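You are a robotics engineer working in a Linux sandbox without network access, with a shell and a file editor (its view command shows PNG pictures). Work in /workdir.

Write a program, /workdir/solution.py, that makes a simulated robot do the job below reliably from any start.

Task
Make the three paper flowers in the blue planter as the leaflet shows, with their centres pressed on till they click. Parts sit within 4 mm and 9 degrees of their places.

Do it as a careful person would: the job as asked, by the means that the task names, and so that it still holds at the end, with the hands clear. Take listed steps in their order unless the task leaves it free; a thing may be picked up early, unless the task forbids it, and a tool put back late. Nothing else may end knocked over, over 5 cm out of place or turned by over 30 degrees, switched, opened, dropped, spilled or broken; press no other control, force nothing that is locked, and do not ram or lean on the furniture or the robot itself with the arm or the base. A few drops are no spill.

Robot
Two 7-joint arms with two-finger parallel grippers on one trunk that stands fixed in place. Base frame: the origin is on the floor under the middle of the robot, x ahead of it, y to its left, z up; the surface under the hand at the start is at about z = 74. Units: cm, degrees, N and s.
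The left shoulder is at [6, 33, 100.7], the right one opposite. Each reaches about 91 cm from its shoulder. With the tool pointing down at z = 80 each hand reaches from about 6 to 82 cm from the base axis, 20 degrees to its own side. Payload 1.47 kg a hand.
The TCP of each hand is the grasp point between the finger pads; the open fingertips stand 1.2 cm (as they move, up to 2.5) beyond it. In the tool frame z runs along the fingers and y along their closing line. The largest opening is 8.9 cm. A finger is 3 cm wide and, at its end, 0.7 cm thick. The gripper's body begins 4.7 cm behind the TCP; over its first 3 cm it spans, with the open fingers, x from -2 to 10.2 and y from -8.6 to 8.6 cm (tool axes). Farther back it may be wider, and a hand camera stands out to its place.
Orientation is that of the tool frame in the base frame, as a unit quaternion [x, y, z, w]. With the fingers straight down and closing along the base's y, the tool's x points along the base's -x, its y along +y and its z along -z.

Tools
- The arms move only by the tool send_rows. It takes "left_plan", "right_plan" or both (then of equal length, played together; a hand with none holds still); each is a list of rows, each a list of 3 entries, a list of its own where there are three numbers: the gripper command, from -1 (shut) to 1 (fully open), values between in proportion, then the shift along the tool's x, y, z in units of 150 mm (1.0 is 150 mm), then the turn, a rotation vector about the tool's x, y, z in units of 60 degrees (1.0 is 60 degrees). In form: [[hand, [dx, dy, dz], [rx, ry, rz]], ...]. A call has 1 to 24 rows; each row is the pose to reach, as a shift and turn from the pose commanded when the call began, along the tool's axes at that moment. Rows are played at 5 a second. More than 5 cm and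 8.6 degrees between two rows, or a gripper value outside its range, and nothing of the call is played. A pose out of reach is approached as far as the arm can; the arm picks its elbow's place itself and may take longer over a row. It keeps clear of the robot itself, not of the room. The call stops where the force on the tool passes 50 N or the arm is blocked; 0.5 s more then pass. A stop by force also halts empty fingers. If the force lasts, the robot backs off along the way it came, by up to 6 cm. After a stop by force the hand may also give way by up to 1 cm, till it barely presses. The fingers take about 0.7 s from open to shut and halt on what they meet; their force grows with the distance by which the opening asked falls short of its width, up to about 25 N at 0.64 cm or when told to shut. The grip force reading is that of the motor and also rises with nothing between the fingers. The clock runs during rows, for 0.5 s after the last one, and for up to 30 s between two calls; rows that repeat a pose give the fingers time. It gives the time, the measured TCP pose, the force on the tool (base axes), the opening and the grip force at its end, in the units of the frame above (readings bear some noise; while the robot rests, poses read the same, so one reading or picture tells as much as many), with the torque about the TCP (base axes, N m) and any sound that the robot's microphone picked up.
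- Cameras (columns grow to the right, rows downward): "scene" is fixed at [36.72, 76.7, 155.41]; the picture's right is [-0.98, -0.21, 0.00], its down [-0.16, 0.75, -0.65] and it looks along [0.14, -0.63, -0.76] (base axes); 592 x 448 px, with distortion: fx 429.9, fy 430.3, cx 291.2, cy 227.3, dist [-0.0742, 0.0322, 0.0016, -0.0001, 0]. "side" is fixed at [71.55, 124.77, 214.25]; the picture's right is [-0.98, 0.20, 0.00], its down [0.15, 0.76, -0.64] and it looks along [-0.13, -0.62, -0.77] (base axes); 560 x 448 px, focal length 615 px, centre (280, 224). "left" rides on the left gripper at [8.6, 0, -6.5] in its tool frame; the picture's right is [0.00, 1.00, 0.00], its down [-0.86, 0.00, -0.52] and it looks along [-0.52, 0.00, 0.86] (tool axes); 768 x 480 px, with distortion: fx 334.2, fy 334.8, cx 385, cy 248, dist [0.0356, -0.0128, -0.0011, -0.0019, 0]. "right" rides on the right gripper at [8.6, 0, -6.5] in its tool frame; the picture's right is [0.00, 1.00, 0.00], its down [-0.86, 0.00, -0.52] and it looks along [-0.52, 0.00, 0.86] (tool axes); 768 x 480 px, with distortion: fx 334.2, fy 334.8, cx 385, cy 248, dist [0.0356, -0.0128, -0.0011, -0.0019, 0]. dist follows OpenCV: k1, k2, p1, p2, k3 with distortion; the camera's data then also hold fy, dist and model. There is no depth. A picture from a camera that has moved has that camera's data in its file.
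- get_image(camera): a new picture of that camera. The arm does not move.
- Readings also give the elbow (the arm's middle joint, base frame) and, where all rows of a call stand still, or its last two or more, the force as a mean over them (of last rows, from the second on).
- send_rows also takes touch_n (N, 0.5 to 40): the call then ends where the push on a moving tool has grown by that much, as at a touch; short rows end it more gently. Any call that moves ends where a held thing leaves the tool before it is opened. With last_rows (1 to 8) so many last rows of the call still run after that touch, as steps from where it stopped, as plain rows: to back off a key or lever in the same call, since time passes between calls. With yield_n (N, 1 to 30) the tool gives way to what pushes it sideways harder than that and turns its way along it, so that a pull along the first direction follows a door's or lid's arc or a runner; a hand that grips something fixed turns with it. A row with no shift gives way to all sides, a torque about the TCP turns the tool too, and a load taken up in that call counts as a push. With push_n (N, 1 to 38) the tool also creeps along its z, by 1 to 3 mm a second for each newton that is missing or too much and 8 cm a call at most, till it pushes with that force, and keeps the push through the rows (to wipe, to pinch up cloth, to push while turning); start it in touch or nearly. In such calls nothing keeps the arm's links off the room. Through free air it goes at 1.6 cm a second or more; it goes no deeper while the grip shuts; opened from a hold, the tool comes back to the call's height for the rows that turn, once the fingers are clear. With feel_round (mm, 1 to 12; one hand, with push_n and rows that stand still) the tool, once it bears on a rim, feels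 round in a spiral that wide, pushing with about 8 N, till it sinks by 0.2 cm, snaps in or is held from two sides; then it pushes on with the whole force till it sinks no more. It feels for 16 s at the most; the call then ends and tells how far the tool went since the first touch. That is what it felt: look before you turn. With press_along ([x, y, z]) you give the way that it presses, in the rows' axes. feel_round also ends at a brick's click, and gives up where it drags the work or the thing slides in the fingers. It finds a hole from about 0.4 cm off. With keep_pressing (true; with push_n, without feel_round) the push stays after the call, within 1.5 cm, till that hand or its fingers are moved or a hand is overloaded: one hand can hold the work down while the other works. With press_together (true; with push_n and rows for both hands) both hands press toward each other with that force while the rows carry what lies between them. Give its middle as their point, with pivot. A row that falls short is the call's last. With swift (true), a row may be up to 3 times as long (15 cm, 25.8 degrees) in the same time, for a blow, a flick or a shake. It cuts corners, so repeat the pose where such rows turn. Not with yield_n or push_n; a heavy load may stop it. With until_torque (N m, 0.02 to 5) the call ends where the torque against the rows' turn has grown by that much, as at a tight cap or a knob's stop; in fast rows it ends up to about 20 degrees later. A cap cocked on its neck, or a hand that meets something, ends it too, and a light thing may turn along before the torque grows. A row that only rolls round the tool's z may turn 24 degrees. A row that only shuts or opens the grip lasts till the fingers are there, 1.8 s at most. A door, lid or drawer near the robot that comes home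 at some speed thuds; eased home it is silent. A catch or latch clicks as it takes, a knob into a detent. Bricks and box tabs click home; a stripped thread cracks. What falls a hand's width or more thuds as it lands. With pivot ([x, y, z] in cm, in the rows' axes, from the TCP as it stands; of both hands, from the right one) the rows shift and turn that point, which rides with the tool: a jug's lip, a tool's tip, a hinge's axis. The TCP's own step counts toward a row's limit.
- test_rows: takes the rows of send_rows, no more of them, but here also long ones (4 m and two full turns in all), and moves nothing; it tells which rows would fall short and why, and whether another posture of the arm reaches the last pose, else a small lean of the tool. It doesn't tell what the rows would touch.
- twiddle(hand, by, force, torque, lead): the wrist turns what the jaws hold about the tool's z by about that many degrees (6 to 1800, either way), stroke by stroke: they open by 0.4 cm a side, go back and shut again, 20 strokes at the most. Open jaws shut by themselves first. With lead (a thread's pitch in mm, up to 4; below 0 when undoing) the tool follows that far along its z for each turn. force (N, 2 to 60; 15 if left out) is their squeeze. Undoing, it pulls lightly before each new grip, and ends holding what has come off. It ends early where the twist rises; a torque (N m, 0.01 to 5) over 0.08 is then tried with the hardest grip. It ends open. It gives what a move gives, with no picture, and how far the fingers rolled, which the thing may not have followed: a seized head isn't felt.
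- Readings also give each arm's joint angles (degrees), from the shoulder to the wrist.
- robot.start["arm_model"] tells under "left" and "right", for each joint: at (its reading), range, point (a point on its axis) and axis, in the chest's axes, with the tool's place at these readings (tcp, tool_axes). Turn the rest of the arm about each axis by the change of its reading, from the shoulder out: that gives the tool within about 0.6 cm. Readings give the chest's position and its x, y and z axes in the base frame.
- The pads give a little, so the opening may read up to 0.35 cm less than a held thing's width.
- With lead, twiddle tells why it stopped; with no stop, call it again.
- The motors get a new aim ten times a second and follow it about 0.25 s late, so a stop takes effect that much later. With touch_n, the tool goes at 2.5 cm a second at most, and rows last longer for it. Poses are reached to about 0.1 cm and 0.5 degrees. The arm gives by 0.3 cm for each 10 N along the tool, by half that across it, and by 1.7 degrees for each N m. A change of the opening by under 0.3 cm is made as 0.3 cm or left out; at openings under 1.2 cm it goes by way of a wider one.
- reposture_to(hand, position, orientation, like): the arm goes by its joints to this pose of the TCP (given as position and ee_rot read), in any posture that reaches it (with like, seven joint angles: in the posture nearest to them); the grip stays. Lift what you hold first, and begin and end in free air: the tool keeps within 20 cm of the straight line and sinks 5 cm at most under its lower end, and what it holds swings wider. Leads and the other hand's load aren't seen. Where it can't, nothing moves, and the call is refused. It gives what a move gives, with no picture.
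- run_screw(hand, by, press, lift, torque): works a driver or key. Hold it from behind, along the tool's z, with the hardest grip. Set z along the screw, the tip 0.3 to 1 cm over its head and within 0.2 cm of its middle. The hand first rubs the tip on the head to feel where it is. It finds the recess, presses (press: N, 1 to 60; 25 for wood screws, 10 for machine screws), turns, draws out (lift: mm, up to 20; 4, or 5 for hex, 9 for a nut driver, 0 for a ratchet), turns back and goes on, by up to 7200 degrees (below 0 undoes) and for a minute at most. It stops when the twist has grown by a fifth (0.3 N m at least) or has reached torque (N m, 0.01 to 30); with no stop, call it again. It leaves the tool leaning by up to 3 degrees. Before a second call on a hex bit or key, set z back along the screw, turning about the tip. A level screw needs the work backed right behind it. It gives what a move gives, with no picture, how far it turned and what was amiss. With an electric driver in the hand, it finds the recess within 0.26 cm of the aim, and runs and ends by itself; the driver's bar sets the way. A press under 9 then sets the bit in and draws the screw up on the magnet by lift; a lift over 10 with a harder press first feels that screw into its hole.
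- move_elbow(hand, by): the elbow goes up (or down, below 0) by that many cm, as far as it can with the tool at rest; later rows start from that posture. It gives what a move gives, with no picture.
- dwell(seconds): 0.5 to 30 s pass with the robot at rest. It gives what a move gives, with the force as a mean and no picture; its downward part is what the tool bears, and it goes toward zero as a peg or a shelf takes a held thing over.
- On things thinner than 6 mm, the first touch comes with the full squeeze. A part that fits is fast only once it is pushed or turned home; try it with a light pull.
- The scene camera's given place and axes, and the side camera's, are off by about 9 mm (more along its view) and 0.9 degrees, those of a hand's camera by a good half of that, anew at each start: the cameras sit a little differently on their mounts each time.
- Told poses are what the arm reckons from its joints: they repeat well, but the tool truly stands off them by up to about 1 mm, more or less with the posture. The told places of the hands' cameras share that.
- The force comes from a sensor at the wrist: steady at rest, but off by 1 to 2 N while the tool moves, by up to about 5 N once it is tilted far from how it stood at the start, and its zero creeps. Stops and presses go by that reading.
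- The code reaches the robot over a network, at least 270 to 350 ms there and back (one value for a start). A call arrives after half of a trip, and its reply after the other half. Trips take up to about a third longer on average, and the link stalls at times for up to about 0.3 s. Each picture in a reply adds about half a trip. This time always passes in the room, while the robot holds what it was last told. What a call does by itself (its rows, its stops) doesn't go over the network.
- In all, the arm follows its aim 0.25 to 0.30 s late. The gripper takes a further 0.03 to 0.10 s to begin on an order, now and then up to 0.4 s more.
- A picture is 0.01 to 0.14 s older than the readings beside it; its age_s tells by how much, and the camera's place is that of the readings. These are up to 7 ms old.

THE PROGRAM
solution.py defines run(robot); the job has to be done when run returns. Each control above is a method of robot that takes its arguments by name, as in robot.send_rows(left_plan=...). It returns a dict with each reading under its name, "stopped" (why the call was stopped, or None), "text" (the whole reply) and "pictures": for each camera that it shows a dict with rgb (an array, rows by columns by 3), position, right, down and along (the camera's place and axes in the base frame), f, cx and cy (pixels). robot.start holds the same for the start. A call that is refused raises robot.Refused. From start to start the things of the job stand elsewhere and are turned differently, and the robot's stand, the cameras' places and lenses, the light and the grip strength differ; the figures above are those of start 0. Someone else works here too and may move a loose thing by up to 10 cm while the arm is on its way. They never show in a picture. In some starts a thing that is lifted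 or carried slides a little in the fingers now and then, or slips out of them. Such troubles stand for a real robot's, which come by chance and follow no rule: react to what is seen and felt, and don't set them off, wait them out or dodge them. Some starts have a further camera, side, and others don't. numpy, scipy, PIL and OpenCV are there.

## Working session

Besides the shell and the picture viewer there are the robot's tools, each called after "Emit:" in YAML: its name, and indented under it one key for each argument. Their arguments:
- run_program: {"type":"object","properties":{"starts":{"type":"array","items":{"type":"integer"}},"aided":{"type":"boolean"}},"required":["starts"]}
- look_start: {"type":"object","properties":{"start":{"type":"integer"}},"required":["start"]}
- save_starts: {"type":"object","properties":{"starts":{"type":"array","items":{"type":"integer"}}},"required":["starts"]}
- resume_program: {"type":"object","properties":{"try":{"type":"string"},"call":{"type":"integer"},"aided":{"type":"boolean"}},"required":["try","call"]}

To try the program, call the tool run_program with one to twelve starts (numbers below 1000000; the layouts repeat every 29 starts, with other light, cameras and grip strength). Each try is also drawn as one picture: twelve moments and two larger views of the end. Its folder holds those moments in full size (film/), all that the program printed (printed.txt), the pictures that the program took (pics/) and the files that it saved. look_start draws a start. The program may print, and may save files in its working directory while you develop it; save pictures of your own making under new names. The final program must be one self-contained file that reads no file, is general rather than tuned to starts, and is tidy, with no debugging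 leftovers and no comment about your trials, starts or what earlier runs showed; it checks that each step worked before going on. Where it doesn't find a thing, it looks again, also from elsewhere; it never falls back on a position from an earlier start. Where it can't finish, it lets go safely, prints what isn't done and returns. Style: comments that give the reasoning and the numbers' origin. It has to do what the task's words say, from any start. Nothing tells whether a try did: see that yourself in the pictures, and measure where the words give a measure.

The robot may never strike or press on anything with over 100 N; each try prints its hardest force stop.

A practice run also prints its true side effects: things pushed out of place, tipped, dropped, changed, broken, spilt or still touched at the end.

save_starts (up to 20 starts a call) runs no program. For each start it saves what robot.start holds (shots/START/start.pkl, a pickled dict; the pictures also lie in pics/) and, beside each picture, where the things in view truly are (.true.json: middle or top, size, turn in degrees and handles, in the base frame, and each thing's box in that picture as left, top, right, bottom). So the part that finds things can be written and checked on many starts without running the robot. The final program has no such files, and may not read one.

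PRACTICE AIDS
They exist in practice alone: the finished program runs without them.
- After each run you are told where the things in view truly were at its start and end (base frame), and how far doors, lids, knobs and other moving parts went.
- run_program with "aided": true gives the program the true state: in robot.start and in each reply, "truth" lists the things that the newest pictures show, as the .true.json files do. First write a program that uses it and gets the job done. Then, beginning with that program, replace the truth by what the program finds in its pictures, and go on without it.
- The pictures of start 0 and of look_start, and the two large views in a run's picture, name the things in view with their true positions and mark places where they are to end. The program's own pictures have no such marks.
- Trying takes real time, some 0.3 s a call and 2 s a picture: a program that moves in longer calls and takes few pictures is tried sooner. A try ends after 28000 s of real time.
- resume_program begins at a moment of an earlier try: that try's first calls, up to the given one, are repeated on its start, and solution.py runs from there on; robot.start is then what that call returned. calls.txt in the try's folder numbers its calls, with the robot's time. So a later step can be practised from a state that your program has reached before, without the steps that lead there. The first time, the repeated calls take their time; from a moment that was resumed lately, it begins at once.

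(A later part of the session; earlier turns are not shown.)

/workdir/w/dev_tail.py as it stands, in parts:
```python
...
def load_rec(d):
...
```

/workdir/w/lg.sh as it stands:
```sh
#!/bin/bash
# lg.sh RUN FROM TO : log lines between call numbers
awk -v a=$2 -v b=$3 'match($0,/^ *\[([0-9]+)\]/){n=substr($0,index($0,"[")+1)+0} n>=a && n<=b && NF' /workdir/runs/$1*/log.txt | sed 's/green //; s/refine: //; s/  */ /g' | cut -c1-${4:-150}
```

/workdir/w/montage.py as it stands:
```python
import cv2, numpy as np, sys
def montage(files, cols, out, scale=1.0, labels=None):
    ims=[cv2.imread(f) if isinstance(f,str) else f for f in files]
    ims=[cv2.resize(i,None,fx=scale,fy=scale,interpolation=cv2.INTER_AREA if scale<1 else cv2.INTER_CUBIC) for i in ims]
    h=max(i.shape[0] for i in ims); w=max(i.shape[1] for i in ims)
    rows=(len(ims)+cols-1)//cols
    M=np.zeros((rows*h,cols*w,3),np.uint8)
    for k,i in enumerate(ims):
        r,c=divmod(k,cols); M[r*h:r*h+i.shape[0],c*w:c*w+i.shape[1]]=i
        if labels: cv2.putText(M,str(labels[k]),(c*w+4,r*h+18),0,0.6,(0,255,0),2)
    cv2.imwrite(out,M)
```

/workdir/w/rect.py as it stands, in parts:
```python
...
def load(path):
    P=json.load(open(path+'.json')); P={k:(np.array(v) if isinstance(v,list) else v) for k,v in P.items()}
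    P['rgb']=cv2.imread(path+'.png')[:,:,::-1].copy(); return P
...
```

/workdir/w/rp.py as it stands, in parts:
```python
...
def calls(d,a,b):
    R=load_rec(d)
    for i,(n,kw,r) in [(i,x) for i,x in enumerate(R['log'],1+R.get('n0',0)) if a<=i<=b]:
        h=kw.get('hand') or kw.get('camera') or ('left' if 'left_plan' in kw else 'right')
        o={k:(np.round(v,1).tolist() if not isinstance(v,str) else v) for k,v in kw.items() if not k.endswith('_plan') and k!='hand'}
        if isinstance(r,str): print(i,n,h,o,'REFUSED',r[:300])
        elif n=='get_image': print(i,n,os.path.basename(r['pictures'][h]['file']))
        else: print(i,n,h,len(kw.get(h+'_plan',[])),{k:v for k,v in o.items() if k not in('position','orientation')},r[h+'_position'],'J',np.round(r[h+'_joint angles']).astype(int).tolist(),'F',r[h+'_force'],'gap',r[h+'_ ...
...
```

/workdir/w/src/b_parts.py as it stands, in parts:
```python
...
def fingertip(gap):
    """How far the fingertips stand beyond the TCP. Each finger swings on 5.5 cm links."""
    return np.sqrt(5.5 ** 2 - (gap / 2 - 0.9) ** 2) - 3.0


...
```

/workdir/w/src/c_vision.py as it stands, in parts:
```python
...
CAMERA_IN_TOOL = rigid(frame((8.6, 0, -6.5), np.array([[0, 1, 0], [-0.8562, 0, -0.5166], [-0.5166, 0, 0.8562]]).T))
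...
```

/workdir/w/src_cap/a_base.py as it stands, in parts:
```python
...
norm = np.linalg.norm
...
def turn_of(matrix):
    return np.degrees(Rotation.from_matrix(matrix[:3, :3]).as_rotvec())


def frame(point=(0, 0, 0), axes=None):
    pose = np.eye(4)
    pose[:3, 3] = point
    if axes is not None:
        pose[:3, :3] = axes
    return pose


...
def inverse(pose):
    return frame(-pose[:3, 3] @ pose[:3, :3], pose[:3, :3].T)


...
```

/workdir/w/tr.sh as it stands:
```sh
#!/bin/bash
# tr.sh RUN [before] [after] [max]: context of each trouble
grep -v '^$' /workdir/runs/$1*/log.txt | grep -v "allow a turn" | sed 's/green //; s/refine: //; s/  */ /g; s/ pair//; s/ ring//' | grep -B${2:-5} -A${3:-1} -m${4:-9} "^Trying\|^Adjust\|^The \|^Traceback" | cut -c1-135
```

Emit:
run_program:
  starts: [81,87,88,89,90,91,92,93,94,95]
  aided: true

```text
start 81: the program ran to its end; ended at 1458 s after 729 calls; force stops 0; side effects: none; picture: runs/062_start81/film.png
truly, at the start (base frame, cm): flower planter middle [59.2, 14.4, 76.3], turned -97.0 degrees; short stem middle [54.9, 33.5, 81.6], turned 90.0 degrees; leaf pair middle [38.6, -21.6, 74.7], turned 101.0 degrees; large petal ring middle [46.0, 35.7, 74.7], turned 50.0 degrees; small petal ring middle [67.1, -17.4, 75.5], turned -100.0 degrees; tall stem middle [76.1, 33.5, 83.6], turned 90.0 degrees; leaf pair middle [76.3, -34.7, 74.7], turned -126.0 degrees; large petal ring middle [74.6, 40.9, 75.5], turned -6.0 degrees; small petal ring middle [45.4, -16.6, 74.6], turned 62.0 degrees; short stem middle [65.5, 33.5, 81.6], turned 90.0 degrees; leaf pair middle [62.8, -36.2, 74.7], turned 128.0 degrees; large petal ring middle [59.8, 46.6, 75.5], turned 113.0 degrees; small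 petal ring middle [77.8, -14.7, 75.5], turned 90.0 degrees; flower centre middle [52.1, 9.7, 74.8], turned -170.0 degrees; flower centre middle [51.2, -7.7, 75.6], turned 145.0 degrees; flower centre middle [71.5, 20.7, 74.8], turned 57.0 degrees
truly, at the end (base frame, cm): flower planter middle [59.2, 14.4, 76.3], turned -97.0 degrees; short stem middle [58.1, 5.7, 82.0], turned 55.0 degrees; leaf pair middle [58.0, 5.6, 81.2], turned 120.0 degrees; large petal ring middle [58.0, 5.7, 86.4], turned -7.0 degrees; small petal ring middle [58.0, 5.7, 87.5], turned -97.0 degrees; tall stem middle [59.2, 14.4, 84.0], turned 72.0 degrees; leaf pair middle [59.1, 14.5, 81.2], turned -62.0 degrees; large petal ring middle [59.1, 14.4, 90.4], turned -7.0 degrees; small petal ring middle [45.4, -16.6, 74.6], turned 62.0 degrees; short stem middle [60.2, 23.1, 82.0], turned 73.0 degrees; leaf pair middle [60.2, 23.1, 81.2], turned 118.0 degrees; large petal ring middle [60.3, 23.1, 86.4], turned 83.0 degrees; small petal ring middle [78.7, -14.5, 75.4], turned 88.0 degrees; flower centre middle [52.1, 9.7, 74.8], turned -170.0 degrees; flower centre middle [51.2, -7.7, 75.6], turned 145.0 degrees; flower centre middle [71.5, 20.7, 74.8], turned 57.0 degrees
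et hold of the white small ring.
Trying again: the fingers did not get hold of the white small ring.
Trying again: the fingers did not get hold of the white small ring.
Trying again: the fingers did not get hold of the white small ring.
Trying again: the fingers did not get hold of the white small ring.
Trying again: the fingers did not get hold of the white small ring.
cut short
calls 728 cpu 171

start 87: the program ran to its end; ended at 1678 s after 808 calls; force stops 0; side effects: none; picture: runs/062_start87/film.png
truly, at the start (base frame, cm): flower planter middle [56.9, 13.2, 76.3], turned -81.0 degrees; short stem middle [54.9, 33.5, 81.6], turned 90.0 degrees; leaf pair middle [50.1, -22.6, 75.4], turned -21.0 degrees; large petal ring middle [42.5, 37.4, 74.7], turned -169.0 degrees; small petal ring middle [62.4, -17.3, 75.4], turned -139.0 degrees; tall stem middle [76.1, 33.5, 83.6], turned 90.0 degrees; leaf pair middle [87.6, -16.7, 74.7], turned -79.0 degrees; large petal ring middle [76.1, 44.5, 75.5], turned 90.0 degrees; small petal ring middle [44.0, -10.3, 74.6], turned 27.0 degrees; short stem middle [65.5, 33.5, 81.6], turned 90.0 degrees; leaf pair middle [66.3, -33.4, 74.7], turned 154.0 degrees; large petal ring middle [57.7, 46.9, 75.5], turned -123.0 degrees; small petal ring middle [74.3, -12.4, 75.4], turned 33.0 degrees; flower centre middle [66.8, 7.4, 74.8], turned -154.0 degrees; flower centre middle [62.5, -6.5, 75.6], turned -31.0 degrees; flower centre middle [71.0, -5.6, 75.6], turned 36.0 degrees
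truly, at the end (base frame, cm): flower planter middle [56.9, 13.2, 76.3], turned -81.0 degrees; short stem middle [55.6, 21.9, 82.0], turned 72.0 degrees; leaf pair middle [55.6, 21.9, 81.2], turned 134.0 degrees; large petal ring middle [55.6, 21.9, 86.4], turned 54.0 degrees; small petal ring middle [55.6, 21.9, 87.5], turned 159.0 degrees; tall stem middle [56.9, 13.2, 84.0], turned 87.0 degrees; leaf pair middle [56.9, 13.3, 81.2], turned 134.0 degrees; large petal ring middle [56.9, 13.2, 90.4], turned 99.0 degrees; small petal ring middle [56.9, 13.2, 91.5], turned 98.0 degrees; short stem middle [58.2, 4.5, 82.0], turned 50.0 degrees; leaf pair middle [58.2, 4.6, 81.2], turned -45.0 degrees; large petal ring middle [58.2, 4.5, 86.4], turned 144.0 degrees; small petal ring middle [58.2, 4.6, 87.5], turned 38.0 degrees; flower centre middle [58.2, 4.5, 88.9], turned 35.0 degrees; flower centre middle [55.6, 21.9, 88.9], turned 14.0 degrees; flower centre middle [56.9, 13.2, 92.9], turned 43.0 degrees
Adjusting green leaf pair [-0.03  0.19 -9.11]
Trying again: the pink large ring is no longer where it was.
Trying again: the pink large ring is no longer where it was.
Done: the three flowers are made.
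calls 805 cpu 205

start 88: the program ran to its end; ended at 2628 s after 1260 calls; force stops 0; side effects: none; picture: runs/062_start88/film.png
truly, at the start (base frame, cm): flower planter middle [52.8, 9.5, 76.3], turned -82.0 degrees; short stem middle [49.9, 28.5, 81.6], turned 90.0 degrees; leaf pair middle [44.8, -37.8, 74.7], turned 164.0 degrees; large petal ring middle [43.7, 40.8, 75.0], turned 156.0 degrees; small petal ring middle [60.5, -20.5, 75.4], turned 90.0 degrees; tall stem middle [71.1, 28.5, 83.6], turned 90.0 degrees; leaf pair middle [60.8, -30.0, 75.5], turned 11.0 degrees; large petal ring middle [70.1, 35.2, 75.5], turned 13.0 degrees; small petal ring middle [38.3, -13.8, 74.6], turned -166.0 degrees; short stem middle [60.5, 28.5, 81.6], turned 90.0 degrees; leaf pair middle [73.6, -28.8, 75.5], turned -77.0 degrees; large petal ring middle [58.1, 41.5, 75.6], turned -178.0 degrees; small petal ring middle [70.5, -20.5, 75.4], turned 90.0 degrees; flower centre middle [49.2, -9.0, 75.6], turned 80.0 degrees; flower centre middle [61.8, 1.3, 74.8], turned -10.0 degrees; flower centre middle [68.0, -8.6, 75.6], turned 96.0 degrees
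truly, at the end (base frame, cm): flower planter middle [52.8, 9.5, 76.3], turned -82.0 degrees; short stem middle [51.7, 18.3, 82.0], turned 88.0 degrees; leaf pair middle [51.6, 18.3, 81.2], turned 131.0 degrees; large petal ring middle [51.7, 18.3, 86.4], turned 97.0 degrees; small petal ring middle [51.7, 18.2, 87.5], turned 35.0 degrees; tall stem middle [52.9, 9.5, 84.0], turned 48.0 degrees; leaf pair middle [54.0, 0.8, 81.2], turned 138.0 degrees; large petal ring middle [52.9, 9.5, 90.4], turned 8.0 degrees; small petal ring middle [52.9, 9.5, 91.5], turned -83.0 degrees; short stem middle [54.0, 0.8, 82.0], turned 72.0 degrees; leaf pair middle [52.9, 9.5, 81.2], turned -46.0 degrees; large petal ring middle [54.0, 0.8, 86.4], turned 91.0 degrees; small petal ring middle [54.0, 0.8, 87.5], turned 106.0 degrees; flower centre middle [51.7, 18.3, 88.9], turned 5.0 degrees; flower centre middle [52.9, 9.5, 92.9], turned 43.0 degrees; flower centre middle [54.0, 0.8, 88.9], turned 115.0 degrees
yellow centre
Trying again: the fingers did not get hold of the yellow centre.
Adjusting by stripping yellow centre
Trying again: the fingers did not get hold of the yellow centre.
Adjusting by stripping yellow centre
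Trying again: the fingers did not get hold of the yellow centre.
Trying again: the fingers did not get hold of the yellow centre.
Done: the three flowers are made.
calls 1258 cpu 306

start 89: the program ran to its end; ended at 1582 s after 772 calls; force stops 1, the hardest at 50 N; side effects: none; picture: runs/062_start89/film.png
truly, at the start (base frame, cm): flower planter middle [55.8, 11.6, 76.3], turned -86.0 degrees; short stem middle [54.9, 33.5, 81.6], turned 90.0 degrees; leaf pair middle [62.8, -25.5, 75.5], turned -54.0 degrees; large petal ring middle [42.7, 34.2, 74.7], turned 140.0 degrees; small petal ring middle [70.4, -10.3, 75.4], turned 161.0 degrees; tall stem middle [76.1, 33.5, 83.6], turned 90.0 degrees; leaf pair middle [68.1, -35.4, 74.7], turned -121.0 degrees; large petal ring middle [76.1, 44.5, 75.5], turned 90.0 degrees; small petal ring middle [57.0, -10.2, 75.4], turned -129.0 degrees; short stem middle [65.5, 33.5, 81.6], turned 90.0 degrees; leaf pair middle [77.9, -28.0, 75.2], turned -77.0 degrees; large petal ring middle [52.5, 46.8, 75.6], turned 137.0 degrees; small petal ring middle [78.9, -14.4, 75.4], turned -129.0 degrees; flower centre middle [62.5, -2.0, 75.2], turned 35.0 degrees; flower centre middle [63.6, 10.7, 74.8], turned -32.0 degrees; flower centre middle [70.6, 25.1, 74.8], turned -130.0 degrees
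truly, at the end (base frame, cm): flower planter middle [55.8, 11.6, 76.3], turned -86.0 degrees; short stem middle [55.3, 20.4, 82.0], turned 25.0 degrees; leaf pair middle [55.3, 20.4, 81.2], turned -52.0 degrees; large petal ring middle [55.3, 20.4, 86.4], turned 48.0 degrees; small petal ring middle [55.3, 20.4, 87.5], turned -147.0 degrees; tall stem middle [55.8, 11.6, 84.0], turned 67.0 degrees; leaf pair middle [56.4, 2.8, 81.2], turned -51.0 degrees; large petal ring middle [55.9, 11.6, 90.4], turned 48.0 degrees; small petal ring middle [55.9, 11.6, 91.5], turned -147.0 degrees; short stem middle [56.3, 2.8, 82.0], turned 5.0 degrees; leaf pair middle [55.7, 11.6, 81.2], turned 129.0 degrees; large petal ring middle [56.4, 2.8, 86.4], turned 48.0 degrees; small petal ring middle [56.3, 2.8, 87.5], turned -87.0 degrees; flower centre middle [55.3, 20.4, 88.9], turned -24.0 degrees; flower centre middle [56.4, 2.8, 88.9], turned 74.0 degrees; flower centre middle [55.8, 11.6, 92.9], turned -109.0 degrees
Aside yellow centre [62.61 -1.99 75.17]
Aside yellow centre [63.75 10.86 74.81]
Done: the three flowers are made.
calls 771 cpu 183

start 90: the program ran to its end; ended at 1806 s after 851 calls; force stops 0; side effects: none; picture: runs/062_start90/film.png
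truly, at the start (base frame, cm): flower planter middle [53.5, 4.5, 76.3], turned -90.0 degrees; short stem middle [49.9, 23.5, 81.6], turned 90.0 degrees; leaf pair middle [44.4, -35.0, 75.0], turned 40.0 degrees; large petal ring middle [45.8, 32.5, 75.5], turned 123.0 degrees; small petal ring middle [56.3, -20.0, 75.4], turned -40.0 degrees; tall stem middle [71.1, 23.5, 83.6], turned 90.0 degrees; leaf pair middle [51.5, -44.2, 74.7], turned -24.0 degrees; large petal ring middle [71.1, 34.5, 75.5], turned 90.0 degrees; small petal ring middle [45.8, -26.7, 75.4], turned -13.0 degrees; short stem middle [60.5, 23.5, 81.6], turned 90.0 degrees; leaf pair middle [56.3, -35.6, 75.5], turned 179.0 degrees; large petal ring middle [60.5, 34.5, 75.5], turned 90.0 degrees; small petal ring middle [68.1, -24.8, 75.5], turned 147.0 degrees; flower centre middle [61.0, -9.4, 74.8], turned -20.0 degrees; flower centre middle [60.5, -1.1, 74.8], turned 42.0 degrees; flower centre middle [69.9, 7.6, 74.8], turned -130.0 degrees
truly, at the end (base frame, cm): flower planter middle [53.5, 4.5, 76.3], turned -90.0 degrees; short stem middle [53.5, -4.3, 82.0], turned 42.0 degrees; leaf pair middle [53.5, -4.2, 81.2], turned -54.0 degrees; large petal ring middle [53.5, -4.2, 86.4], turned 90.0 degrees; small petal ring middle [53.5, -4.3, 87.5], turned -94.0 degrees; tall stem middle [53.5, 4.5, 84.0], turned 58.0 degrees; leaf pair middle [53.5, 13.3, 81.2], turned -53.0 degrees; large petal ring middle [53.5, 4.5, 90.4], turned 45.0 degrees; small petal ring middle [53.5, 4.5, 91.5], turned 31.0 degrees; short stem middle [53.5, 13.3, 82.0], turned 99.0 degrees; leaf pair middle [53.5, 4.4, 81.2], turned 125.0 degrees; large petal ring middle [53.5, 13.3, 86.4], turned 47.0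 degrees; small petal ring middle [53.4, 13.3, 87.5], turned 151.0 degrees; flower centre middle [53.5, 13.3, 88.9], turned -33.0 degrees; flower centre middle [53.5, -4.3, 88.9], turned -70.0 degrees; flower centre middle [53.5, 4.5, 92.9], turned -116.0 degrees
Aside yellow centre [60.62 -1.19 74.77]
Trying again: the yellow centre is no longer where it was.
Done: the three flowers are made.
calls 850 cpu 235

start 91: the program ran to its end; ended at 2053 s after 995 calls; force stops 0; side effects: none; picture: runs/062_start91/film.png
truly, at the start (base frame, cm): flower planter middle [54.7, 2.9, 76.3], turned -88.0 degrees; short stem middle [49.9, 23.5, 81.6], turned 90.0 degrees; leaf pair middle [54.6, -38.9, 74.9], turned 92.0 degrees; large petal ring middle [46.6, 32.4, 75.5], turned -135.0 degrees; small petal ring middle [58.0, -25.1, 75.5], turned 3.0 degrees; tall stem middle [71.1, 23.5, 83.6], turned 90.0 degrees; leaf pair middle [64.9, -33.9, 75.5], turned 172.0 degrees; large petal ring middle [71.1, 34.5, 75.5], turned 90.0 degrees; small petal ring middle [40.0, -28.3, 74.6], turned -65.0 degrees; short stem middle [60.5, 23.5, 81.6], turned 90.0 degrees; leaf pair middle [86.4, -29.2, 74.7], turned 130.0 degrees; large petal ring middle [60.5, 34.5, 75.5], turned 90.0 degrees; small petal ring middle [67.5, -24.4, 75.4], turned -97.0 degrees; flower centre middle [62.7, -0.8, 74.8], turned 100.0 degrees; flower centre middle [61.3, -9.9, 74.8], turned -143.0 degrees; flower centre middle [67.0, 14.0, 74.8], turned 134.0 degrees
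truly, at the end (base frame, cm): flower planter middle [54.7, 2.9, 76.3], turned -88.0 degrees; short stem middle [54.4, 11.7, 82.0], turned 82.0 degrees; leaf pair middle [54.5, 11.7, 81.2], turned 126.0 degrees; large petal ring middle [54.4, 11.7, 86.4], turned 136.0 degrees; small petal ring middle [54.4, 11.7, 87.5], turned -28.0 degrees; tall stem middle [54.7, 2.9, 84.0], turned 63.0 degrees; leaf pair middle [55.0, -5.9, 81.2], turned -52.0 degrees; large petal ring middle [54.8, 2.9, 90.4], turned 47.0 degrees; small petal ring middle [54.8, 2.9, 91.5], turned -27.0 degrees; short stem middle [55.0, -5.9, 82.0], turned 100.0 degrees; leaf pair middle [54.7, 2.9, 81.2], turned 128.0 degrees; large petal ring middle [55.0, -5.9, 86.4], turned 6.0 degrees; small petal ring middle [55.1, -5.9, 87.5], turned -89.0 degrees; flower centre middle [54.4, 11.7, 88.9], turned -53.0 degrees; flower centre middle [54.7, 2.9, 92.9], turned -101.0 degrees; flower centre middle [55.0, -5.9, 88.9], turned 143.0 degrees
ow centre slipped from the fingers.
Trying again: the fingers did not get hold of the yellow centre.
Trying again: the yellow centre is no longer where it was.
Trying again: the fingers did not get hold of the yellow centre.
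Trying again: the fingers did not get hold of the yellow centre.
Trying again: the yellow centre is no longer where it was.
Done: the three flowers are made.
calls 994 cpu 248

start 92: the program ran to its end; ended at 1530 s after 740 calls; force stops 0; side effects: none; picture: runs/062_start92/film.png
truly, at the start (base frame, cm): flower planter middle [57.0, -3.3, 76.3], turned -96.0 degrees; short stem middle [49.9, 18.5, 81.6], turned 90.0 degrees; leaf pair middle [54.7, -39.2, 75.5], turned -156.0 degrees; large petal ring middle [40.1, 28.7, 74.7], turned -93.0 degrees; small petal ring middle [57.6, -31.2, 75.4], turned 86.0 degrees; tall stem middle [71.1, 18.5, 83.6], turned 90.0 degrees; leaf pair middle [66.9, -46.9, 74.7], turned -35.0 degrees; large petal ring middle [71.1, 29.5, 75.5], turned 90.0 degrees; small petal ring middle [47.1, -27.7, 75.4], turned 108.0 degrees; short stem middle [60.5, 18.5, 81.6], turned 90.0 degrees; leaf pair middle [82.6, -32.1, 74.7], turned -36.0 degrees; large petal ring middle [52.0, 32.0, 75.5], turned -63.0 degrees; small petal ring middle [69.0, -28.0, 75.4], turned -171.0 degrees; flower centre middle [49.9, -13.3, 74.8], turned 168.0 degrees; flower centre middle [46.7, -8.3, 74.8], turned -21.0 degrees; flower centre middle [63.6, -20.1, 75.6], turned -70.0 degrees
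truly, at the end (base frame, cm): flower planter middle [57.0, -3.3, 76.3], turned -96.0 degrees; short stem middle [56.1, -12.0, 82.0], turned 94.0 degrees; leaf pair middle [56.1, -11.9, 81.2], turned -62.0 degrees; large petal ring middle [56.1, -12.0, 86.4], turned -141.0 degrees; small petal ring middle [56.0, -12.0, 87.5], turned 144.0 degrees; tall stem middle [57.1, -3.3, 84.0], turned 56.0 degrees; leaf pair middle [58.0, 5.4, 81.2], turned -60.0 degrees; large petal ring middle [57.0, -3.3, 90.4], turned 39.0 degrees; small petal ring middle [57.0, -3.3, 91.5], turned 145.0 degrees; short stem middle [57.9, 5.5, 82.0], turned 74.0 degrees; leaf pair middle [57.1, -3.3, 81.2], turned -59.0 degrees; large petal ring middle [57.9, 5.5, 86.4], turned -96.0 degrees; small petal ring middle [58.0, 5.5, 87.5], turned 85.0 degrees; flower centre middle [56.1, -12.0, 88.9], turned 154.0 degrees; flower centre middle [57.9, 5.5, 88.9], turned -40.0 degrees; flower centre middle [57.1, -3.3, 92.9], turned -125.0 degrees
Aside yellow centre [ 49.92 -13.18  74.87]
Trying again: the pink large ring is no longer where it was.
Done: the three flowers are made.
calls 739 cpu 158

start 93: the program ran to its end; ended at 1505 s after 765 calls; force stops 0; side effects: none; picture: runs/062_start93/film.png
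truly, at the start (base frame, cm): flower planter middle [61.3, 13.0, 76.3], turned -87.0 degrees; short stem middle [53.5, 32.9, 81.6], turned 92.0 degrees; leaf pair middle [58.9, -30.0, 74.7], turned -88.0 degrees; large petal ring middle [48.1, 40.9, 75.3], turned -55.0 degrees; small petal ring middle [68.4, -17.9, 75.4], turned -94.0 degrees; tall stem middle [74.6, 33.7, 83.6], turned 92.0 degrees; leaf pair middle [67.2, -31.6, 74.7], turned -127.0 degrees; large petal ring middle [73.7, 41.6, 75.6], turned 163.0 degrees; small petal ring middle [52.5, -13.6, 75.4], turned -78.0 degrees; short stem middle [64.0, 33.3, 81.6], turned 92.0 degrees; leaf pair middle [89.3, -22.8, 74.7], turned 93.0 degrees; large petal ring middle [60.1, 41.3, 75.5], turned 172.0 degrees; small petal ring middle [75.9, -20.7, 75.5], turned -2.0 degrees; flower centre middle [59.6, -7.0, 75.6], turned -30.0 degrees; flower centre middle [46.8, -4.7, 74.8], turned 2.0 degrees; flower centre middle [74.5, 1.9, 74.8], turned -23.0 degrees
truly, at the end (base frame, cm): flower planter middle [61.3, 13.0, 76.3], turned -87.0 degrees; short stem middle [60.8, 21.8, 82.0], turned 86.0 degrees; leaf pair middle [60.9, 21.8, 81.2], turned -52.0 degrees; large petal ring middle [60.8, 21.8, 86.4], turned 3.0 degrees; small petal ring middle [60.8, 21.8, 87.5], turned -86.0 degrees; tall stem middle [61.3, 13.0, 84.0], turned 81.0 degrees; leaf pair middle [61.8, 4.2, 81.2], turned -49.0 degrees; large petal ring middle [61.3, 13.0, 90.4], turned 137.0 degrees; small petal ring middle [61.3, 13.0, 91.5], turned -27.0 degrees; short stem middle [61.8, 4.3, 82.0], turned 122.0 degrees; leaf pair middle [61.3, 13.0, 81.2], turned 129.0 degrees; large petal ring middle [61.9, 4.3, 86.4], turned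 138.0 degrees; small petal ring middle [61.9, 4.3, 87.5], turned -26.0 degrees; flower centre middle [61.8, 4.3, 88.9], turned 59.0 degrees; flower centre middle [60.8, 21.8, 88.9], turned -13.0 degrees; flower centre middle [61.3, 13.0, 92.9], turned -58.0 degrees
Adjusting green leaf pair [-0.02  0.05 -7.24]
Done: the three flowers are made.
calls 764 cpu 153

start 94: the program ran to its end; ended at 1610 s after 793 calls; force stops 0; side effects: none; picture: runs/062_start94/film.png
truly, at the start (base frame, cm): flower planter middle [57.3, 13.0, 76.3], turned -92.0 degrees; short stem middle [54.9, 33.5, 81.6], turned 90.0 degrees; leaf pair middle [48.8, -28.8, 74.8], turned -125.0 degrees; large petal ring middle [50.6, 45.6, 75.5], turned -23.0 degrees; small petal ring middle [59.6, -14.9, 75.4], turned 170.0 degrees; tall stem middle [76.1, 33.5, 83.6], turned 90.0 degrees; leaf pair middle [60.9, -32.0, 74.7], turned 148.0 degrees; large petal ring middle [76.1, 44.5, 75.5], turned 90.0 degrees; small petal ring middle [39.4, -13.6, 74.6], turned -173.0 degrees; short stem middle [65.5, 33.5, 81.6], turned 90.0 degrees; leaf pair middle [72.0, -32.8, 74.7], turned -174.0 degrees; large petal ring middle [65.5, 44.5, 75.5], turned 90.0 degrees; small petal ring middle [80.0, -12.8, 75.4], turned -65.0 degrees; flower centre middle [65.4, 9.8, 74.8], turned -130.0 degrees; flower centre middle [65.2, 0.2, 74.8], turned -14.0 degrees; flower centre middle [72.5, 12.0, 74.8], turned -171.0 degrees
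truly, at the end (base frame, cm): flower planter middle [57.3, 13.0, 76.3], turned -92.0 degrees; short stem middle [57.0, 4.2, 82.0], turned 115.0 degrees; leaf pair middle [57.0, 4.2, 81.2], turned -57.0 degrees; large petal ring middle [57.0, 4.2, 86.4], turned -2.0 degrees; small petal ring middle [57.0, 4.2, 87.5], turned -152.0 degrees; tall stem middle [57.3, 13.0, 84.0], turned 99.0 degrees; leaf pair middle [57.7, 21.7, 81.2], turned 123.0 degrees; large petal ring middle [57.2, 13.0, 90.4], turned 88.0 degrees; small petal ring middle [57.3, 13.0, 91.5], turned -92.0 degrees; short stem middle [57.6, 21.8, 82.0], turned 21.0 degrees; leaf pair middle [57.3, 13.0, 81.2], turned 123.0 degrees; large petal ring middle [57.6, 21.7, 86.4], turned 44.0 degrees; small petal ring middle [57.6, 21.8, 87.5], turned 26.0 degrees; flower centre middle [57.6, 21.7, 88.9], turned -103.0 degrees; flower centre middle [57.0, 4.2, 88.9], turned -24.0 degrees; flower centre middle [57.3, 13.0, 92.9], turned -118.0 degrees
Trying again: the green leaf pair is no longer where it was.
Done: the three flowers are made.
calls 792 cpu 191

start 95: the program ran to its end; ended at 1590 s after 829 calls; force stops 0; side effects: none; picture: runs/062_start95/film.png
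truly, at the start (base frame, cm): flower planter middle [58.9, -3.6, 76.3], turned -88.0 degrees; short stem middle [54.9, 18.5, 81.6], turned 90.0 degrees; leaf pair middle [51.0, -49.2, 74.7], turned -97.0 degrees; large petal ring middle [54.9, 29.5, 75.5], turned 90.0 degrees; small petal ring middle [61.2, -26.2, 75.4], turned 66.0 degrees; tall stem middle [76.1, 18.5, 83.6], turned 90.0 degrees; leaf pair middle [71.8, -37.4, 75.5], turned 174.0 degrees; large petal ring middle [76.1, 29.5, 75.5], turned 90.0 degrees; small petal ring middle [43.7, -24.9, 74.6], turned 45.0 degrees; short stem middle [65.5, 18.5, 81.6], turned 90.0 degrees; leaf pair middle [67.6, -48.3, 74.7], turned 39.0 degrees; large petal ring middle [65.5, 29.5, 75.5], turned 90.0 degrees; small petal ring middle [79.8, -31.2, 75.4], turned -23.0 degrees; flower centre middle [62.3, -18.8, 75.6], turned 96.0 degrees; flower centre middle [67.5, -7.1, 74.8], turned 134.0 degrees; flower centre middle [69.1, -12.8, 74.8], turned -29.0 degrees
truly, at the end (base frame, cm): flower planter middle [58.9, -3.6, 76.3], turned -88.0 degrees; short stem middle [58.6, 5.2, 82.0], turned 65.0 degrees; leaf pair middle [58.6, 5.3, 81.2], turned -53.0 degrees; large petal ring middle [58.5, 5.3, 86.4], turned 47.0 degrees; small petal ring middle [58.5, 5.2, 87.5], turned 32.0 degrees; tall stem middle [58.9, -3.5, 84.0], turned 63.0 degrees; leaf pair middle [59.0, -3.5, 81.2], turned 126.0 degrees; large petal ring middle [58.9, -3.5, 90.4], turned 47.0 degrees; small petal ring middle [59.0, -3.5, 91.5], turned 92.0 degrees; short stem middle [59.2, -12.3, 82.0], turned 84.0 degrees; leaf pair middle [59.3, -12.3, 81.2], turned 127.0 degrees; large petal ring middle [59.2, -12.3, 86.4], turned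 6.0 degrees; small petal ring middle [59.2, -12.4, 87.5], turned -28.0 degrees; flower centre middle [59.2, -12.3, 88.9], turned 104.0 degrees; flower centre middle [58.6, 5.2, 88.9], turned -138.0 degrees; flower centre middle [58.9, -3.5, 92.9], turned -95.0 degrees
Aside yellow centre [67.43 -7.22 74.82]
Adjusting green leaf pair [-0.06  0.07  8.49]
Adjusting green leaf pair [-0.11  0.06  9.53]
Adjusting green leaf pair [-0.17  0.02  8.06]
Done: the three flowers are made.
calls 829 cpu 150
```

```bash
cd /workdir/w; python score.py 062; ./tr.sh 062_start81 4 0 3; cat > c.py <<'E'
exec(open('/workdir/w/rp.py').read())
calls(sys.argv[1],int(sys.argv[2]),int(sys.argv[3]))
E
grep -n "STOP\|leant" ../runs/062_start89/log.txt | cut -c1-200
```

```text
062_start81 fail  leaf 0.14/2 large 0.13/0 small 28.81/21 flower 15.05 | calls 728 F 4 retry 13 slip 0 leant 0 adj 0 pecks 10 lay 0
062_start87 DONE  leaf 0.12/1 large 0.08/0 small 0.12/1 flower 0.08 | calls 805 F 3 retry 2 slip 0 leant 0 adj 1 pecks 17 lay 2
062_start88 DONE  leaf 0.10/5 large 0.15/7 small 0.13/8 flower 0.15 | calls 1258 F 6 retry 16 slip 3 leant 0 adj 8 pecks 25 lay 5
062_start89 DONE  leaf 0.12/1 large 0.12/1 small 0.12/1 flower 0.12 | calls 771 F 4 retry 0 slip 0 leant 0 adj 0 pecks 15 lay 3
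062_start90 DONE  leaf 0.10/2 large 0.10/2 small 0.10/4 flower 0.00 | calls 850 F 4 retry 1 slip 0 leant 0 adj 0 pecks 17 lay 4
062_start91 DONE  leaf 0.11/1 large 0.10/4 small 0.10/1 flower 0.01 | calls 994 F 6 retry 6 slip 1 leant 0 adj 1 pecks 18 lay 4
062_start92 DONE  leaf 0.15/2 large 0.06/0 small 0.10/1 flower 0.10 | calls 739 F 4 retry 1 slip 0 leant 0 adj 0 pecks 16 lay 1
062_start93 DONE  leaf 0.06/3 large 0.16/1 small 0.16/1 flower 0.10 | calls 764 F 3 retry 0 slip 0 leant 0 adj 1 pecks 21 lay 1
062_start94 DONE  leaf 0.13/0 large 0.10/1 small 0.01/2 flower 0.09 | calls 792 F 3 retry 1 slip 0 leant 0 adj 0 pecks 17 lay 1
062_start95 DONE  leaf 0.14/1 large 0.14/4 small 0.14/0 flower 0.10 | calls 829 F 3 retry 0 slip 0 leant 0 adj 3 pecks 29 lay 1
[398] choose: white small [ 67. -17.] cost 2.8 right (150, -25) True
[403] 2v white small [ 67.08 -17.33 74.89] y20 t4 mf 0.04 | err [0.01 0.04 0.04] yaw 0 tilt 3
[403] choose: white small [ 67. -17.] cost 2.8 right (135, -25) True
[405] 1v white small [ 67.05 -17.28 74.88] y20 t3 mf 0.08 | err [-0.02 0.09 0.03] yaw 0 tilt 3
Trying again: the fingers did not get hold of the white small.
--
[415] find_way_in: entry [58.06 5.71 88.8 ] less hole [-0.09 0. ] axis [-0.01 0. 1. ]
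[420] 2v white small [ 77.85 -14.61 74.89] y30 t2 mf 0.06 | err [ 0.07 -0. 0.04] yaw 0 tilt 3
[420] choose: white small [ 78. -15.] cost 2.3 right (210, -25) True
[422] 1v white small [ 77.85 -14.61 74.88] y30 t2 mf 0.08 | err [ 0.07 -0. 0.03] yaw -0 tilt 3
Trying again: the fingers did not get hold of the white small.
--
[432] find_way_in: entry [58. 5.7 88.8] less hole [-0.15 -0. ] axis [-0.01 -0. 1. ]
[438] 2v white small [ 67.45 -17.52 74.88] y23 t0 mf 0.05 | err [0.05 0.08 0.13] yaw -0 tilt 0
[438] choose: white small [ 67. -18.] cost 2.5 right (255, -38) True
[440] 1v white small [ 67.47 -17.54 74.85] y23 t0 mf 0.05 | err [0.07 0.06 0.1 ] yaw -0 tilt 0
Trying again: the fingers did not get hold of the white small.
28:   [76] STOP send_rows stopped in row 1 (left hand): the force on the tool passed its limit at 50 N (the readings are from after the stop); the commanded pose is now the mea
```

```bash
cd /workdir/w; python c.py 062_start81 405 411 | cut -c1-170;  python c.py 062_start81 422 428| cut -c1-170; ./lg.sh 062_start81 440 730 120 | grep -v find_way | grep "1v\|Trying\|choose\|take" | awk '/choose/{c=$0;next} /1v/{print c} {print}' | head -24; echo; ./lg.sh 062_start89 58 82 140 | tail -8;  python c.py 062_start89 70 80 | cut -c1-170
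```

```text
405 get_image 454_right.png
406 send_rows right 1 {} [67.19, -17.49, 81.51] J [15, 35, 5, 97, -39, 43, 93] F [0.3, 0.4, -0.1] gap 2.2  
407 send_rows right 4 {'touch_n': 3.0} [67.13, -17.51, 80.08] J [16, 37, 5, 98, -40, 42, 94] F [0.8, -0.3, 0.3] gap 2.2  
408 send_rows right 13 {'touch_n': 2.0} [67.12, -17.43, 78.86] J [16, 38, 5, 97, -40, 41, 94] F [0.1, -0.6, 0.3] gap 2.2  
409 send_rows right 2 {} [67.15, -17.32, 78.84] J [16, 38, 5, 97, -40, 41, 94] F [0.4, -0.2, 0.3] gap 0.0  
410 send_rows right 2 {} [67.09, -17.42, 78.82] J [16, 38, 5, 97, -40, 41, 94] F [0.2, -0.3, 0.5] gap 2.2  
411 send_rows right 4 {} [67.17, -17.43, 82.01] J [16, 35, 5, 98, -39, 43, 92] F [0.0, -0.2, 0.0] gap 2.2  
422 get_image 472_right.png
423 send_rows right 1 {} [78.04, -14.59, 81.42] J [23, 51, -13, 77, 31, 32, -37] F [-0.1, 0.1, 0.0] gap 2.2  
424 send_rows right 4 {'touch_n': 3.0} [77.92, -14.64, 80.23] J [23, 52, -13, 77, 32, 31, -38] F [0.1, -0.1, -0.3] gap 2.2  
425 send_rows right 14 {'touch_n': 2.0} [78.02, -14.64, 78.89] J [22, 53, -12, 77, 32, 29, -38] F [-0.2, -0.1, -0.5] gap 2.2  
426 send_rows right 2 {} [78.02, -14.65, 78.89] J [22, 53, -12, 77, 32, 29, -38] F [-0.4, 0.0, -0.5] gap 0.0  
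427 send_rows right 2 {} [78.02, -14.65, 78.89] J [22, 53, -12, 77, 32, 29, -38] F [-0.3, -0.2, -0.3] gap 2.2  
428 send_rows right 4 {} [77.89, -14.59, 82.05] J [23, 50, -13, 78, 31, 32, -37] F [-0.2, 0.0, -0.3] gap 2.2  

[440] 1v white small ring [ 67.47 -17.54 74.85] y23 t0 mf 0.05 | err [0.07 0.06 0.1 ] yaw -0 tilt 0
Trying again: the fingers did not get hold of the white small ring.
[457] choose: white small ring [ 78. -15.] cost 2.4 right (150, -38) True
[459] 1v white small ring [ 77.9 -14.69 74.88] y31 t1 mf 0.04 | err [0.02 0.01 0.03] yaw 0 tilt 2
Trying again: the fingers did not get hold of the white small ring.
[476] choose: white small ring [ 68. -17.] cost 2.9 right (180, -25) True
[479] 1v white small ring [ 67.67 -17.26 74.88] y14 t1 mf 0.04 | err [-0.02 0.03 0.13] yaw -0 tilt 0
Trying again: the fingers did not get hold of the white small ring.
[496] choose: white small ring [ 78. -15.] cost 2.8 right (255, -38) True
[498] 1v white small ring [ 78.11 -14.65 74.86] y31 t2 mf 0.04 | err [0.11 0.03 0.11] yaw 0 tilt 0
Trying again: the fingers did not get hold of the white small ring.
[526] choose: white small ring [ 68. -17.] cost 2.8 left (180, -38) True
[529] 1v white small ring [ 67.7 -17.27 74.79] y14 t0 mf 0.00 | err [0. 0.03 0.04] yaw -0 tilt 0
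[533] take: gap 1.48 above plan -0.05 F [0.6 0.2 1.5]
[526] choose: white small ring [ 68. -17.] cost 2.8 left (180, -38) True
[535] 1v white small ring [ 67.74 -17.29 77.78] y6 t0 mf 0.00 | err [0.05 0.01 0.03] yaw 0 tilt 0
[526] choose: white small ring [ 68. -17.] cost 2.8 left (180, -38) True
[538] 1v white small ring [57.89 5.75 91.24] y24 t1 mf 0.00 | err [ 0.08 0.05 -0.01] yaw -0 tilt 1
[526] choose: white small ring [ 68. -17.] cost 2.8 left (180, -38) True
[540] 1v white small ring [58.01 5.73 89.59] y23 t1 mf 0.00 | err [ 0. 0.03 -0.06] yaw 0 tilt 1
[563] choose: white small ring [ 78. -14.] cost 3.6 right (180, -25) True
[565] 1v white small ring [ 78.22 -14.44 74.86] y28 t1 mf 0.05 | err [0.02 0.06 0.11] yaw -0 tilt 0
Trying again: the fingers did not get hold of the white small ring.

[70] 2v yellow centre [62.61 -1.96 74.43] y-4 t0 mf 0.03 | err [0.11 0.04 0.03] yaw 0 tilt 28
[70] make_out: True yellow centre [62.61 -1.96 74.43] y-4 t0 mf 0.03 | err [0.11 0.04 0.03] yaw 0 tilt 28
[70] choose: yellow centre [63. -2.] cost 10.8 left (150, -25) False
[72] 1v yellow centre [62.6 -2.01 74.43] y-3 t0 mf 0.05 | err [ 0.1 -0.01 0.03] yaw 0 tilt 28
 [76] STOP send_rows stopped in row 1 (left hand): the force on the tool passed its limit at 50 N (the readings are from after the stop); th
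[76] take: gap 1.98 above plan 0.37 F [1.7 1.9 3.1]
[78] 1v yellow centre [62.36 -2.19 77.22] y-3 t0 mf 0.05 | err [ 0.06 0.01 -0.08] yaw 0 tilt 19
[78] check_hold: waist [-1.36 0.11 2.37] lean -25.2 roll -0.0 gap 1.98
70 get_image 089_left.png
71 send_rows left 8 {} [62.59, -2.01, 81.16] J [30, 35, 1, 104, -3, 15, 4] F [0.0, -0.4, -0.3] gap 3.19  
72 get_image 091_left.png
73 send_rows left 1 {} [62.51, -2.07, 80.63] J [32, 36, 0, 104, -4, 15, 5] F [0.0, -0.3, -0.1] gap 3.19  
74 send_rows left 5 {'touch_n': 3.0} [62.55, -2.09, 78.92] J [31, 38, 0, 104, -4, 13, 5] F [0.1, -0.5, 0.0] gap 3.19  
75 send_rows left 15 {'touch_n': 2.0} [62.53, -2.09, 77.54] J [31, 40, 0, 104, -4, 11, 5] F [-0.1, -0.4, 0.2] gap 3.19 stopped in row 15  
76 send_rows left 2 {} [62.68, -2.04, 77.89] J [32, 40, 0, 104, -4, 11, 6] F [1.7, 1.9, 3.1] gap 1.98 stopped in row 1 ( 
77 send_rows left 5 {} [62.47, -2.2, 80.66] J [32, 36, 0, 104, -4, 15, 5] F [-0.1, -0.2, -0.3] gap 1.98  
78 get_image 098_left.png
79 send_rows left 5 {} [62.44, -2.22, 86.65] J [31, 29, 1, 104, -4, 22, 5] F [0.1, 0.0, -0.2] gap 1.98  
80 reposture_to left 0 {'like': [42.6, 5.9, 0.5, 140.6, 50.4, 23.7, -92.0]} [37.94, -0.19, 82.47] J [40, 6, 3, 141, 51, 23, -92] F [-0.3, -0.7, -0.3] gap 1.98  
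```

```bash
cd /workdir/w; head -3 ../runs/062_start81/log.txt | cut -c1-170; grep -h "calibrate:" ../runs/0[3-6]*/log.txt | sed 's/.*calibrate: //; s/pale.*//' | awk '{print $NF}' | sort -g | awk '{a[NR]=$1} END{print NR, a[1],a[2],a[3],a[4],a[int(NR/2)],a[NR-3],a[NR-2],a[NR-1],a[NR]}'; grep "take:" ../runs/062_start81/log.txt | cut -c1-80; python - <<'E'
exec(open('rp.py').read())
R=load_rec('062_start81')
for S in R['snaps']:
    if S['what']=='refine' and len(S['views'])==1 and np.allclose(S['more']['spread'],[0.3,0.3,0.02,0.3,0.3,1.0]):
        a=[a for a in S['arms'] if a['name']==S['views'][0][1]][0]
        print(S['n'],a['name'],a['error'][:3,3],turn_of(a['error']),a['offset'])
E
```

```text
[41] calibrate: left True n 14 mount [-0.01 -0.1   0.93] [-0.46 -0.37  0.19] off 0.03 pale blue planter [59.19 14.45 74.  ] y83 t0 mf 1.00 | err [-0.01  0.05  0.05] yaw 0
[59] calibrate: right True n 14 mount [-0.14  0.25 -1.76] [-0.11 -0.7   0.04] off -0.23 pale blue planter [59.23 14.4  74.  ] y83 t0 mf 1.00 | err [0.03 0.   0.05] yaw 0 
[59] survey: 
132 -0.33 -0.30 -0.30 -0.29 -0.10 0.07 0.07 0.08 0.10
[78] take: gap 1.08 above plan 0.10 F [ 1.  -0.2  1.5]
[111] take: gap 1.08 above plan 0.02 F [ 0.5 -0.5  1.6]
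[144] take: gap 1.08 above plan -0.08 F [ 1.  -0.3  1.3]
[180] take: gap 1.68 above plan 0.00 F [-0.5 -0.6 -0.8]
[221] take: gap 1.76 above plan 0.03 F [-0.3  0.4 -0.9]
[257] take: gap 1.8 above plan 0.08 F [ 0.3 -0.1  1.9]
[297] take: gap 1.48 above plan 0.02 F [-0.8 -0.3 -1.1]
[335] take: gap 1.6 above plan 0.17 F [-0.1 -0.3  0. ]
[369] take: gap 1.6 above plan 0.16 F [ 0.  -0.1  0.4]
[533] take: gap 1.48 above plan -0.05 F [0.6 0.2 1.5]
74 left [0.04 0.11 0.02] [-0.05 -0.11 -0.06] [0.   0.   0.03]
107 left [0.03 0.11 0.03] [ 0.05 -0.   -0.1 ] [0.   0.   0.03]
140 left [-0.02  0.01 -0.02] [-0.15 -0.    0.  ] [0.   0.   0.03]
176 right [ 0.03  0.17 -0.48] [ 0.14 -0.09 -0.01] [-0.04  0.05 -0.23]
217 right [ 0.15  0.09 -0.51] [ 0.06 -0.1  -0.01] [-0.04  0.05 -0.23]
253 right [ 0.07 -0.   -0.46] [ 0.12  0.07 -0.1 ] [-0.04  0.05 -0.23]
293 right [ 0.06  0.14 -0.53] [-0.   -0.13  0.02] [-0.04  0.05 -0.23]
331 left [0.02 0.09 0.02] [ 0.01 -0.01 -0.21] [0.   0.   0.03]
365 left [-0.02  0.07  0.03] [-0.11 -0.01 -0.15] [0.   0.   0.03]
405 right [ 0.03  0.06 -0.46] [-0.03  0.06 -0.12] [-0.04  0.05 -0.23]
422 right [-0.    0.08 -0.55] [ 0.08 -0.03 -0.11] [-0.04  0.05 -0.23]
440 right [ 0.02  0.11 -0.52] [-0.03 -0.15 -0.02] [-0.04  0.05 -0.23]
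459 right [ 0.1   0.   -0.46] [ 0.1  0.  -0.1] [-0.04  0.05 -0.23]
479 right [ 0.03  0.06 -0.5 ] [ 0.02 -0.07 -0.04] [-0.04  0.05 -0.23]
498 right [-0.    0.16 -0.48] [-0.06 -0.06 -0.06] [-0.04  0.05 -0.23]
529 left [0.04 0.12 0.  ] [-0.06 -0.01 -0.07] [0.   0.   0.03]
565 right [ 0.01  0.09 -0.49] [ 0.02 -0.03 -0.03] [-0.04  0.05 -0.23]
594 right [ 0.03  0.04 -0.46] [ 0.    0.02 -0.02] [-0.04  0.05 -0.23]
614 right [ 0.02  0.03 -0.5 ] [-0.01  0.08 -0.04] [-0.04  0.05 -0.23]
637 right [-0.02  0.07 -0.51] [-0.05  0.02 -0.13] [-0.04  0.05 -0.23]
661 right [-0.02  0.03 -0.48] [ 0.12  0.05 -0.04] [-0.04  0.05 -0.23]
696 right [ 0.02  0.01 -0.53] [ 0.07 -0.16  0.12] [-0.04  0.05 -0.23]
720 right [ 0.03  0.09 -0.54] [-0.03  0.02 -0.02] [-0.04  0.05 -0.23]
```

```bash
cd /workdir/w; cat > zb.py <<'E'
exec(open('rp.py').read())
rows=[]
for d in sorted(sum([glob.glob('/workdir/runs/'+p+'*') for p in sys.argv[1:]],[])):
    try: R=pickle.load(open(d+'/rec.pkl','rb'))
    except Exception: continue
    if R['base']: continue
    L=R['log']; per={}
    for i,(n,kw,r) in enumerate(L[:-1]):
        if n=='send_rows' and kw.get('touch_n')==2.0 and r['stopped'] and L[i+1][1].get('push_n')==4:
            h='left' if 'left_plan' in kw else 'right'; r4=L[i+1][2]; p=np.array(r4[h+'_position'])
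            j=max(k for k in range(i) if L[k][0]=='get_image'); T=L[j][2].get('truth') or []
            c=[u for u in T if u['name']=='flower centre' and norm(np.array(u['centre'][:2])-p[:2])<1]
            if not c: continue
            S=[S for S in R['snaps'] if S['n']<=i][-1]; a=[a for a in S['arms'] if a['name']==h][0]
            pic=L[j][2]['pictures'][h]; cam=frame(pic['position'],np.column_stack([pic[k] for k in('right','down','along')]))@inverse(CAMERA_IN_TOOL)
            e=cam[2,3]-L[j][2][h+'_position'][2]
            per.setdefault(h,[]).append([p[2]-c[0]['centre'][2]-c[0]['size'][2]/2-fingertip(0)+0.03*abs(r4[h+'_force'][2]),e,a['offset'][2],a['mount'][2,3]])
    for h in per: rows.append(np.mean(per[h],0))
A=np.array(rows); print(len(A),'told bias, cam-told, offset, mount z'); print('mean',A.mean(0),'sd',A.std(0)); print(np.corrcoef(A.T))
for nm,v in (('told',A[:,0]),('cam',A[:,0]+A[:,1]),('cam+off',A[:,:3].sum(1))): print(nm,v.mean().round(3),v.std().round(3),v.min().round(2),v.max().round(2))
X=np.c_[A[:,1:],np.ones(len(A))]; w=np.linalg.lstsq(X,-A[:,0],rcond=None)[0]; print(w,(X@w+A[:,0]).std())
E
python zb.py 032 036 049 059 060 062
```

```text
Traceback (most recent call last):
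  File "/workdir/w/zb.py", line 16, in <module>
    e=cam[2,3]-L[j][2][h+'_position'][2]
               ~~~~~~~^^^^^^^^^^^^^^^
KeyError: 'left_position'
```

```bash
cd /workdir/w; sed -i "s/e=cam\[2,3\]-L\[j\]\[2\]\[h+'_position'\]\[2\]/e=cam[2,3]-next(L[k][2] for k in range(j,0,-1) if h+'_position' in L[k][2])[h+'_position'][2]/" zb.py; python zb.py 032 036 049 059 060 062; python - <<'E'
import pickle
R=pickle.load(open('/workdir/runs/062_start81/rec.pkl','rb'))
r=R['log'][404][2]; print(r.keys()); print(r['text'][:600]); print(r['pictures'])
print(R['log'][403][2]['right_position'],R['log'][403][2]['right_ee_rot'])
E
```

```text
67 told bias, cam-told, offset, mount z
mean [ 0.1   0.03 -0.07  0.03] sd [0.05 0.11 0.11 0.66]
[[ 1.    0.22 -0.33 -0.07]
 [ 0.22  1.   -0.78  0.17]
 [-0.33 -0.78  1.    0.08]
 [-0.07  0.17  0.08  1.  ]]
told 0.104 0.045 -0.03 0.2
cam 0.13 0.131 -0.21 0.37
cam+off 0.055 0.08 -0.23 0.2
[ 0.03  0.16  0.   -0.09] 0.04283578880659876
dict_keys(['stopped', 'text', 'taken', 'truth', 'pictures'])
taken
{'right': {'position': array([ 70.69, -21.01,  91.3 ]), 'right': array([-0.7028, -0.7114, -0.0012]), 'down': array([-0.7075,  0.6987,  0.1067]), 'along': array([-0.0751,  0.0758, -0.9943]), 'f': 334.2, 'cx': 385.0, 'cy': 248.0, 'fy': 334.8, 'dist': array([ 0.0356, -0.0128, -0.0011, -0.0019,  0.    ]), 'model': 'radial', 'age_s': 0.032}}
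[67.03, -17.47, 82.01] [0.903, -0.372, 0.2, 0.081]
```

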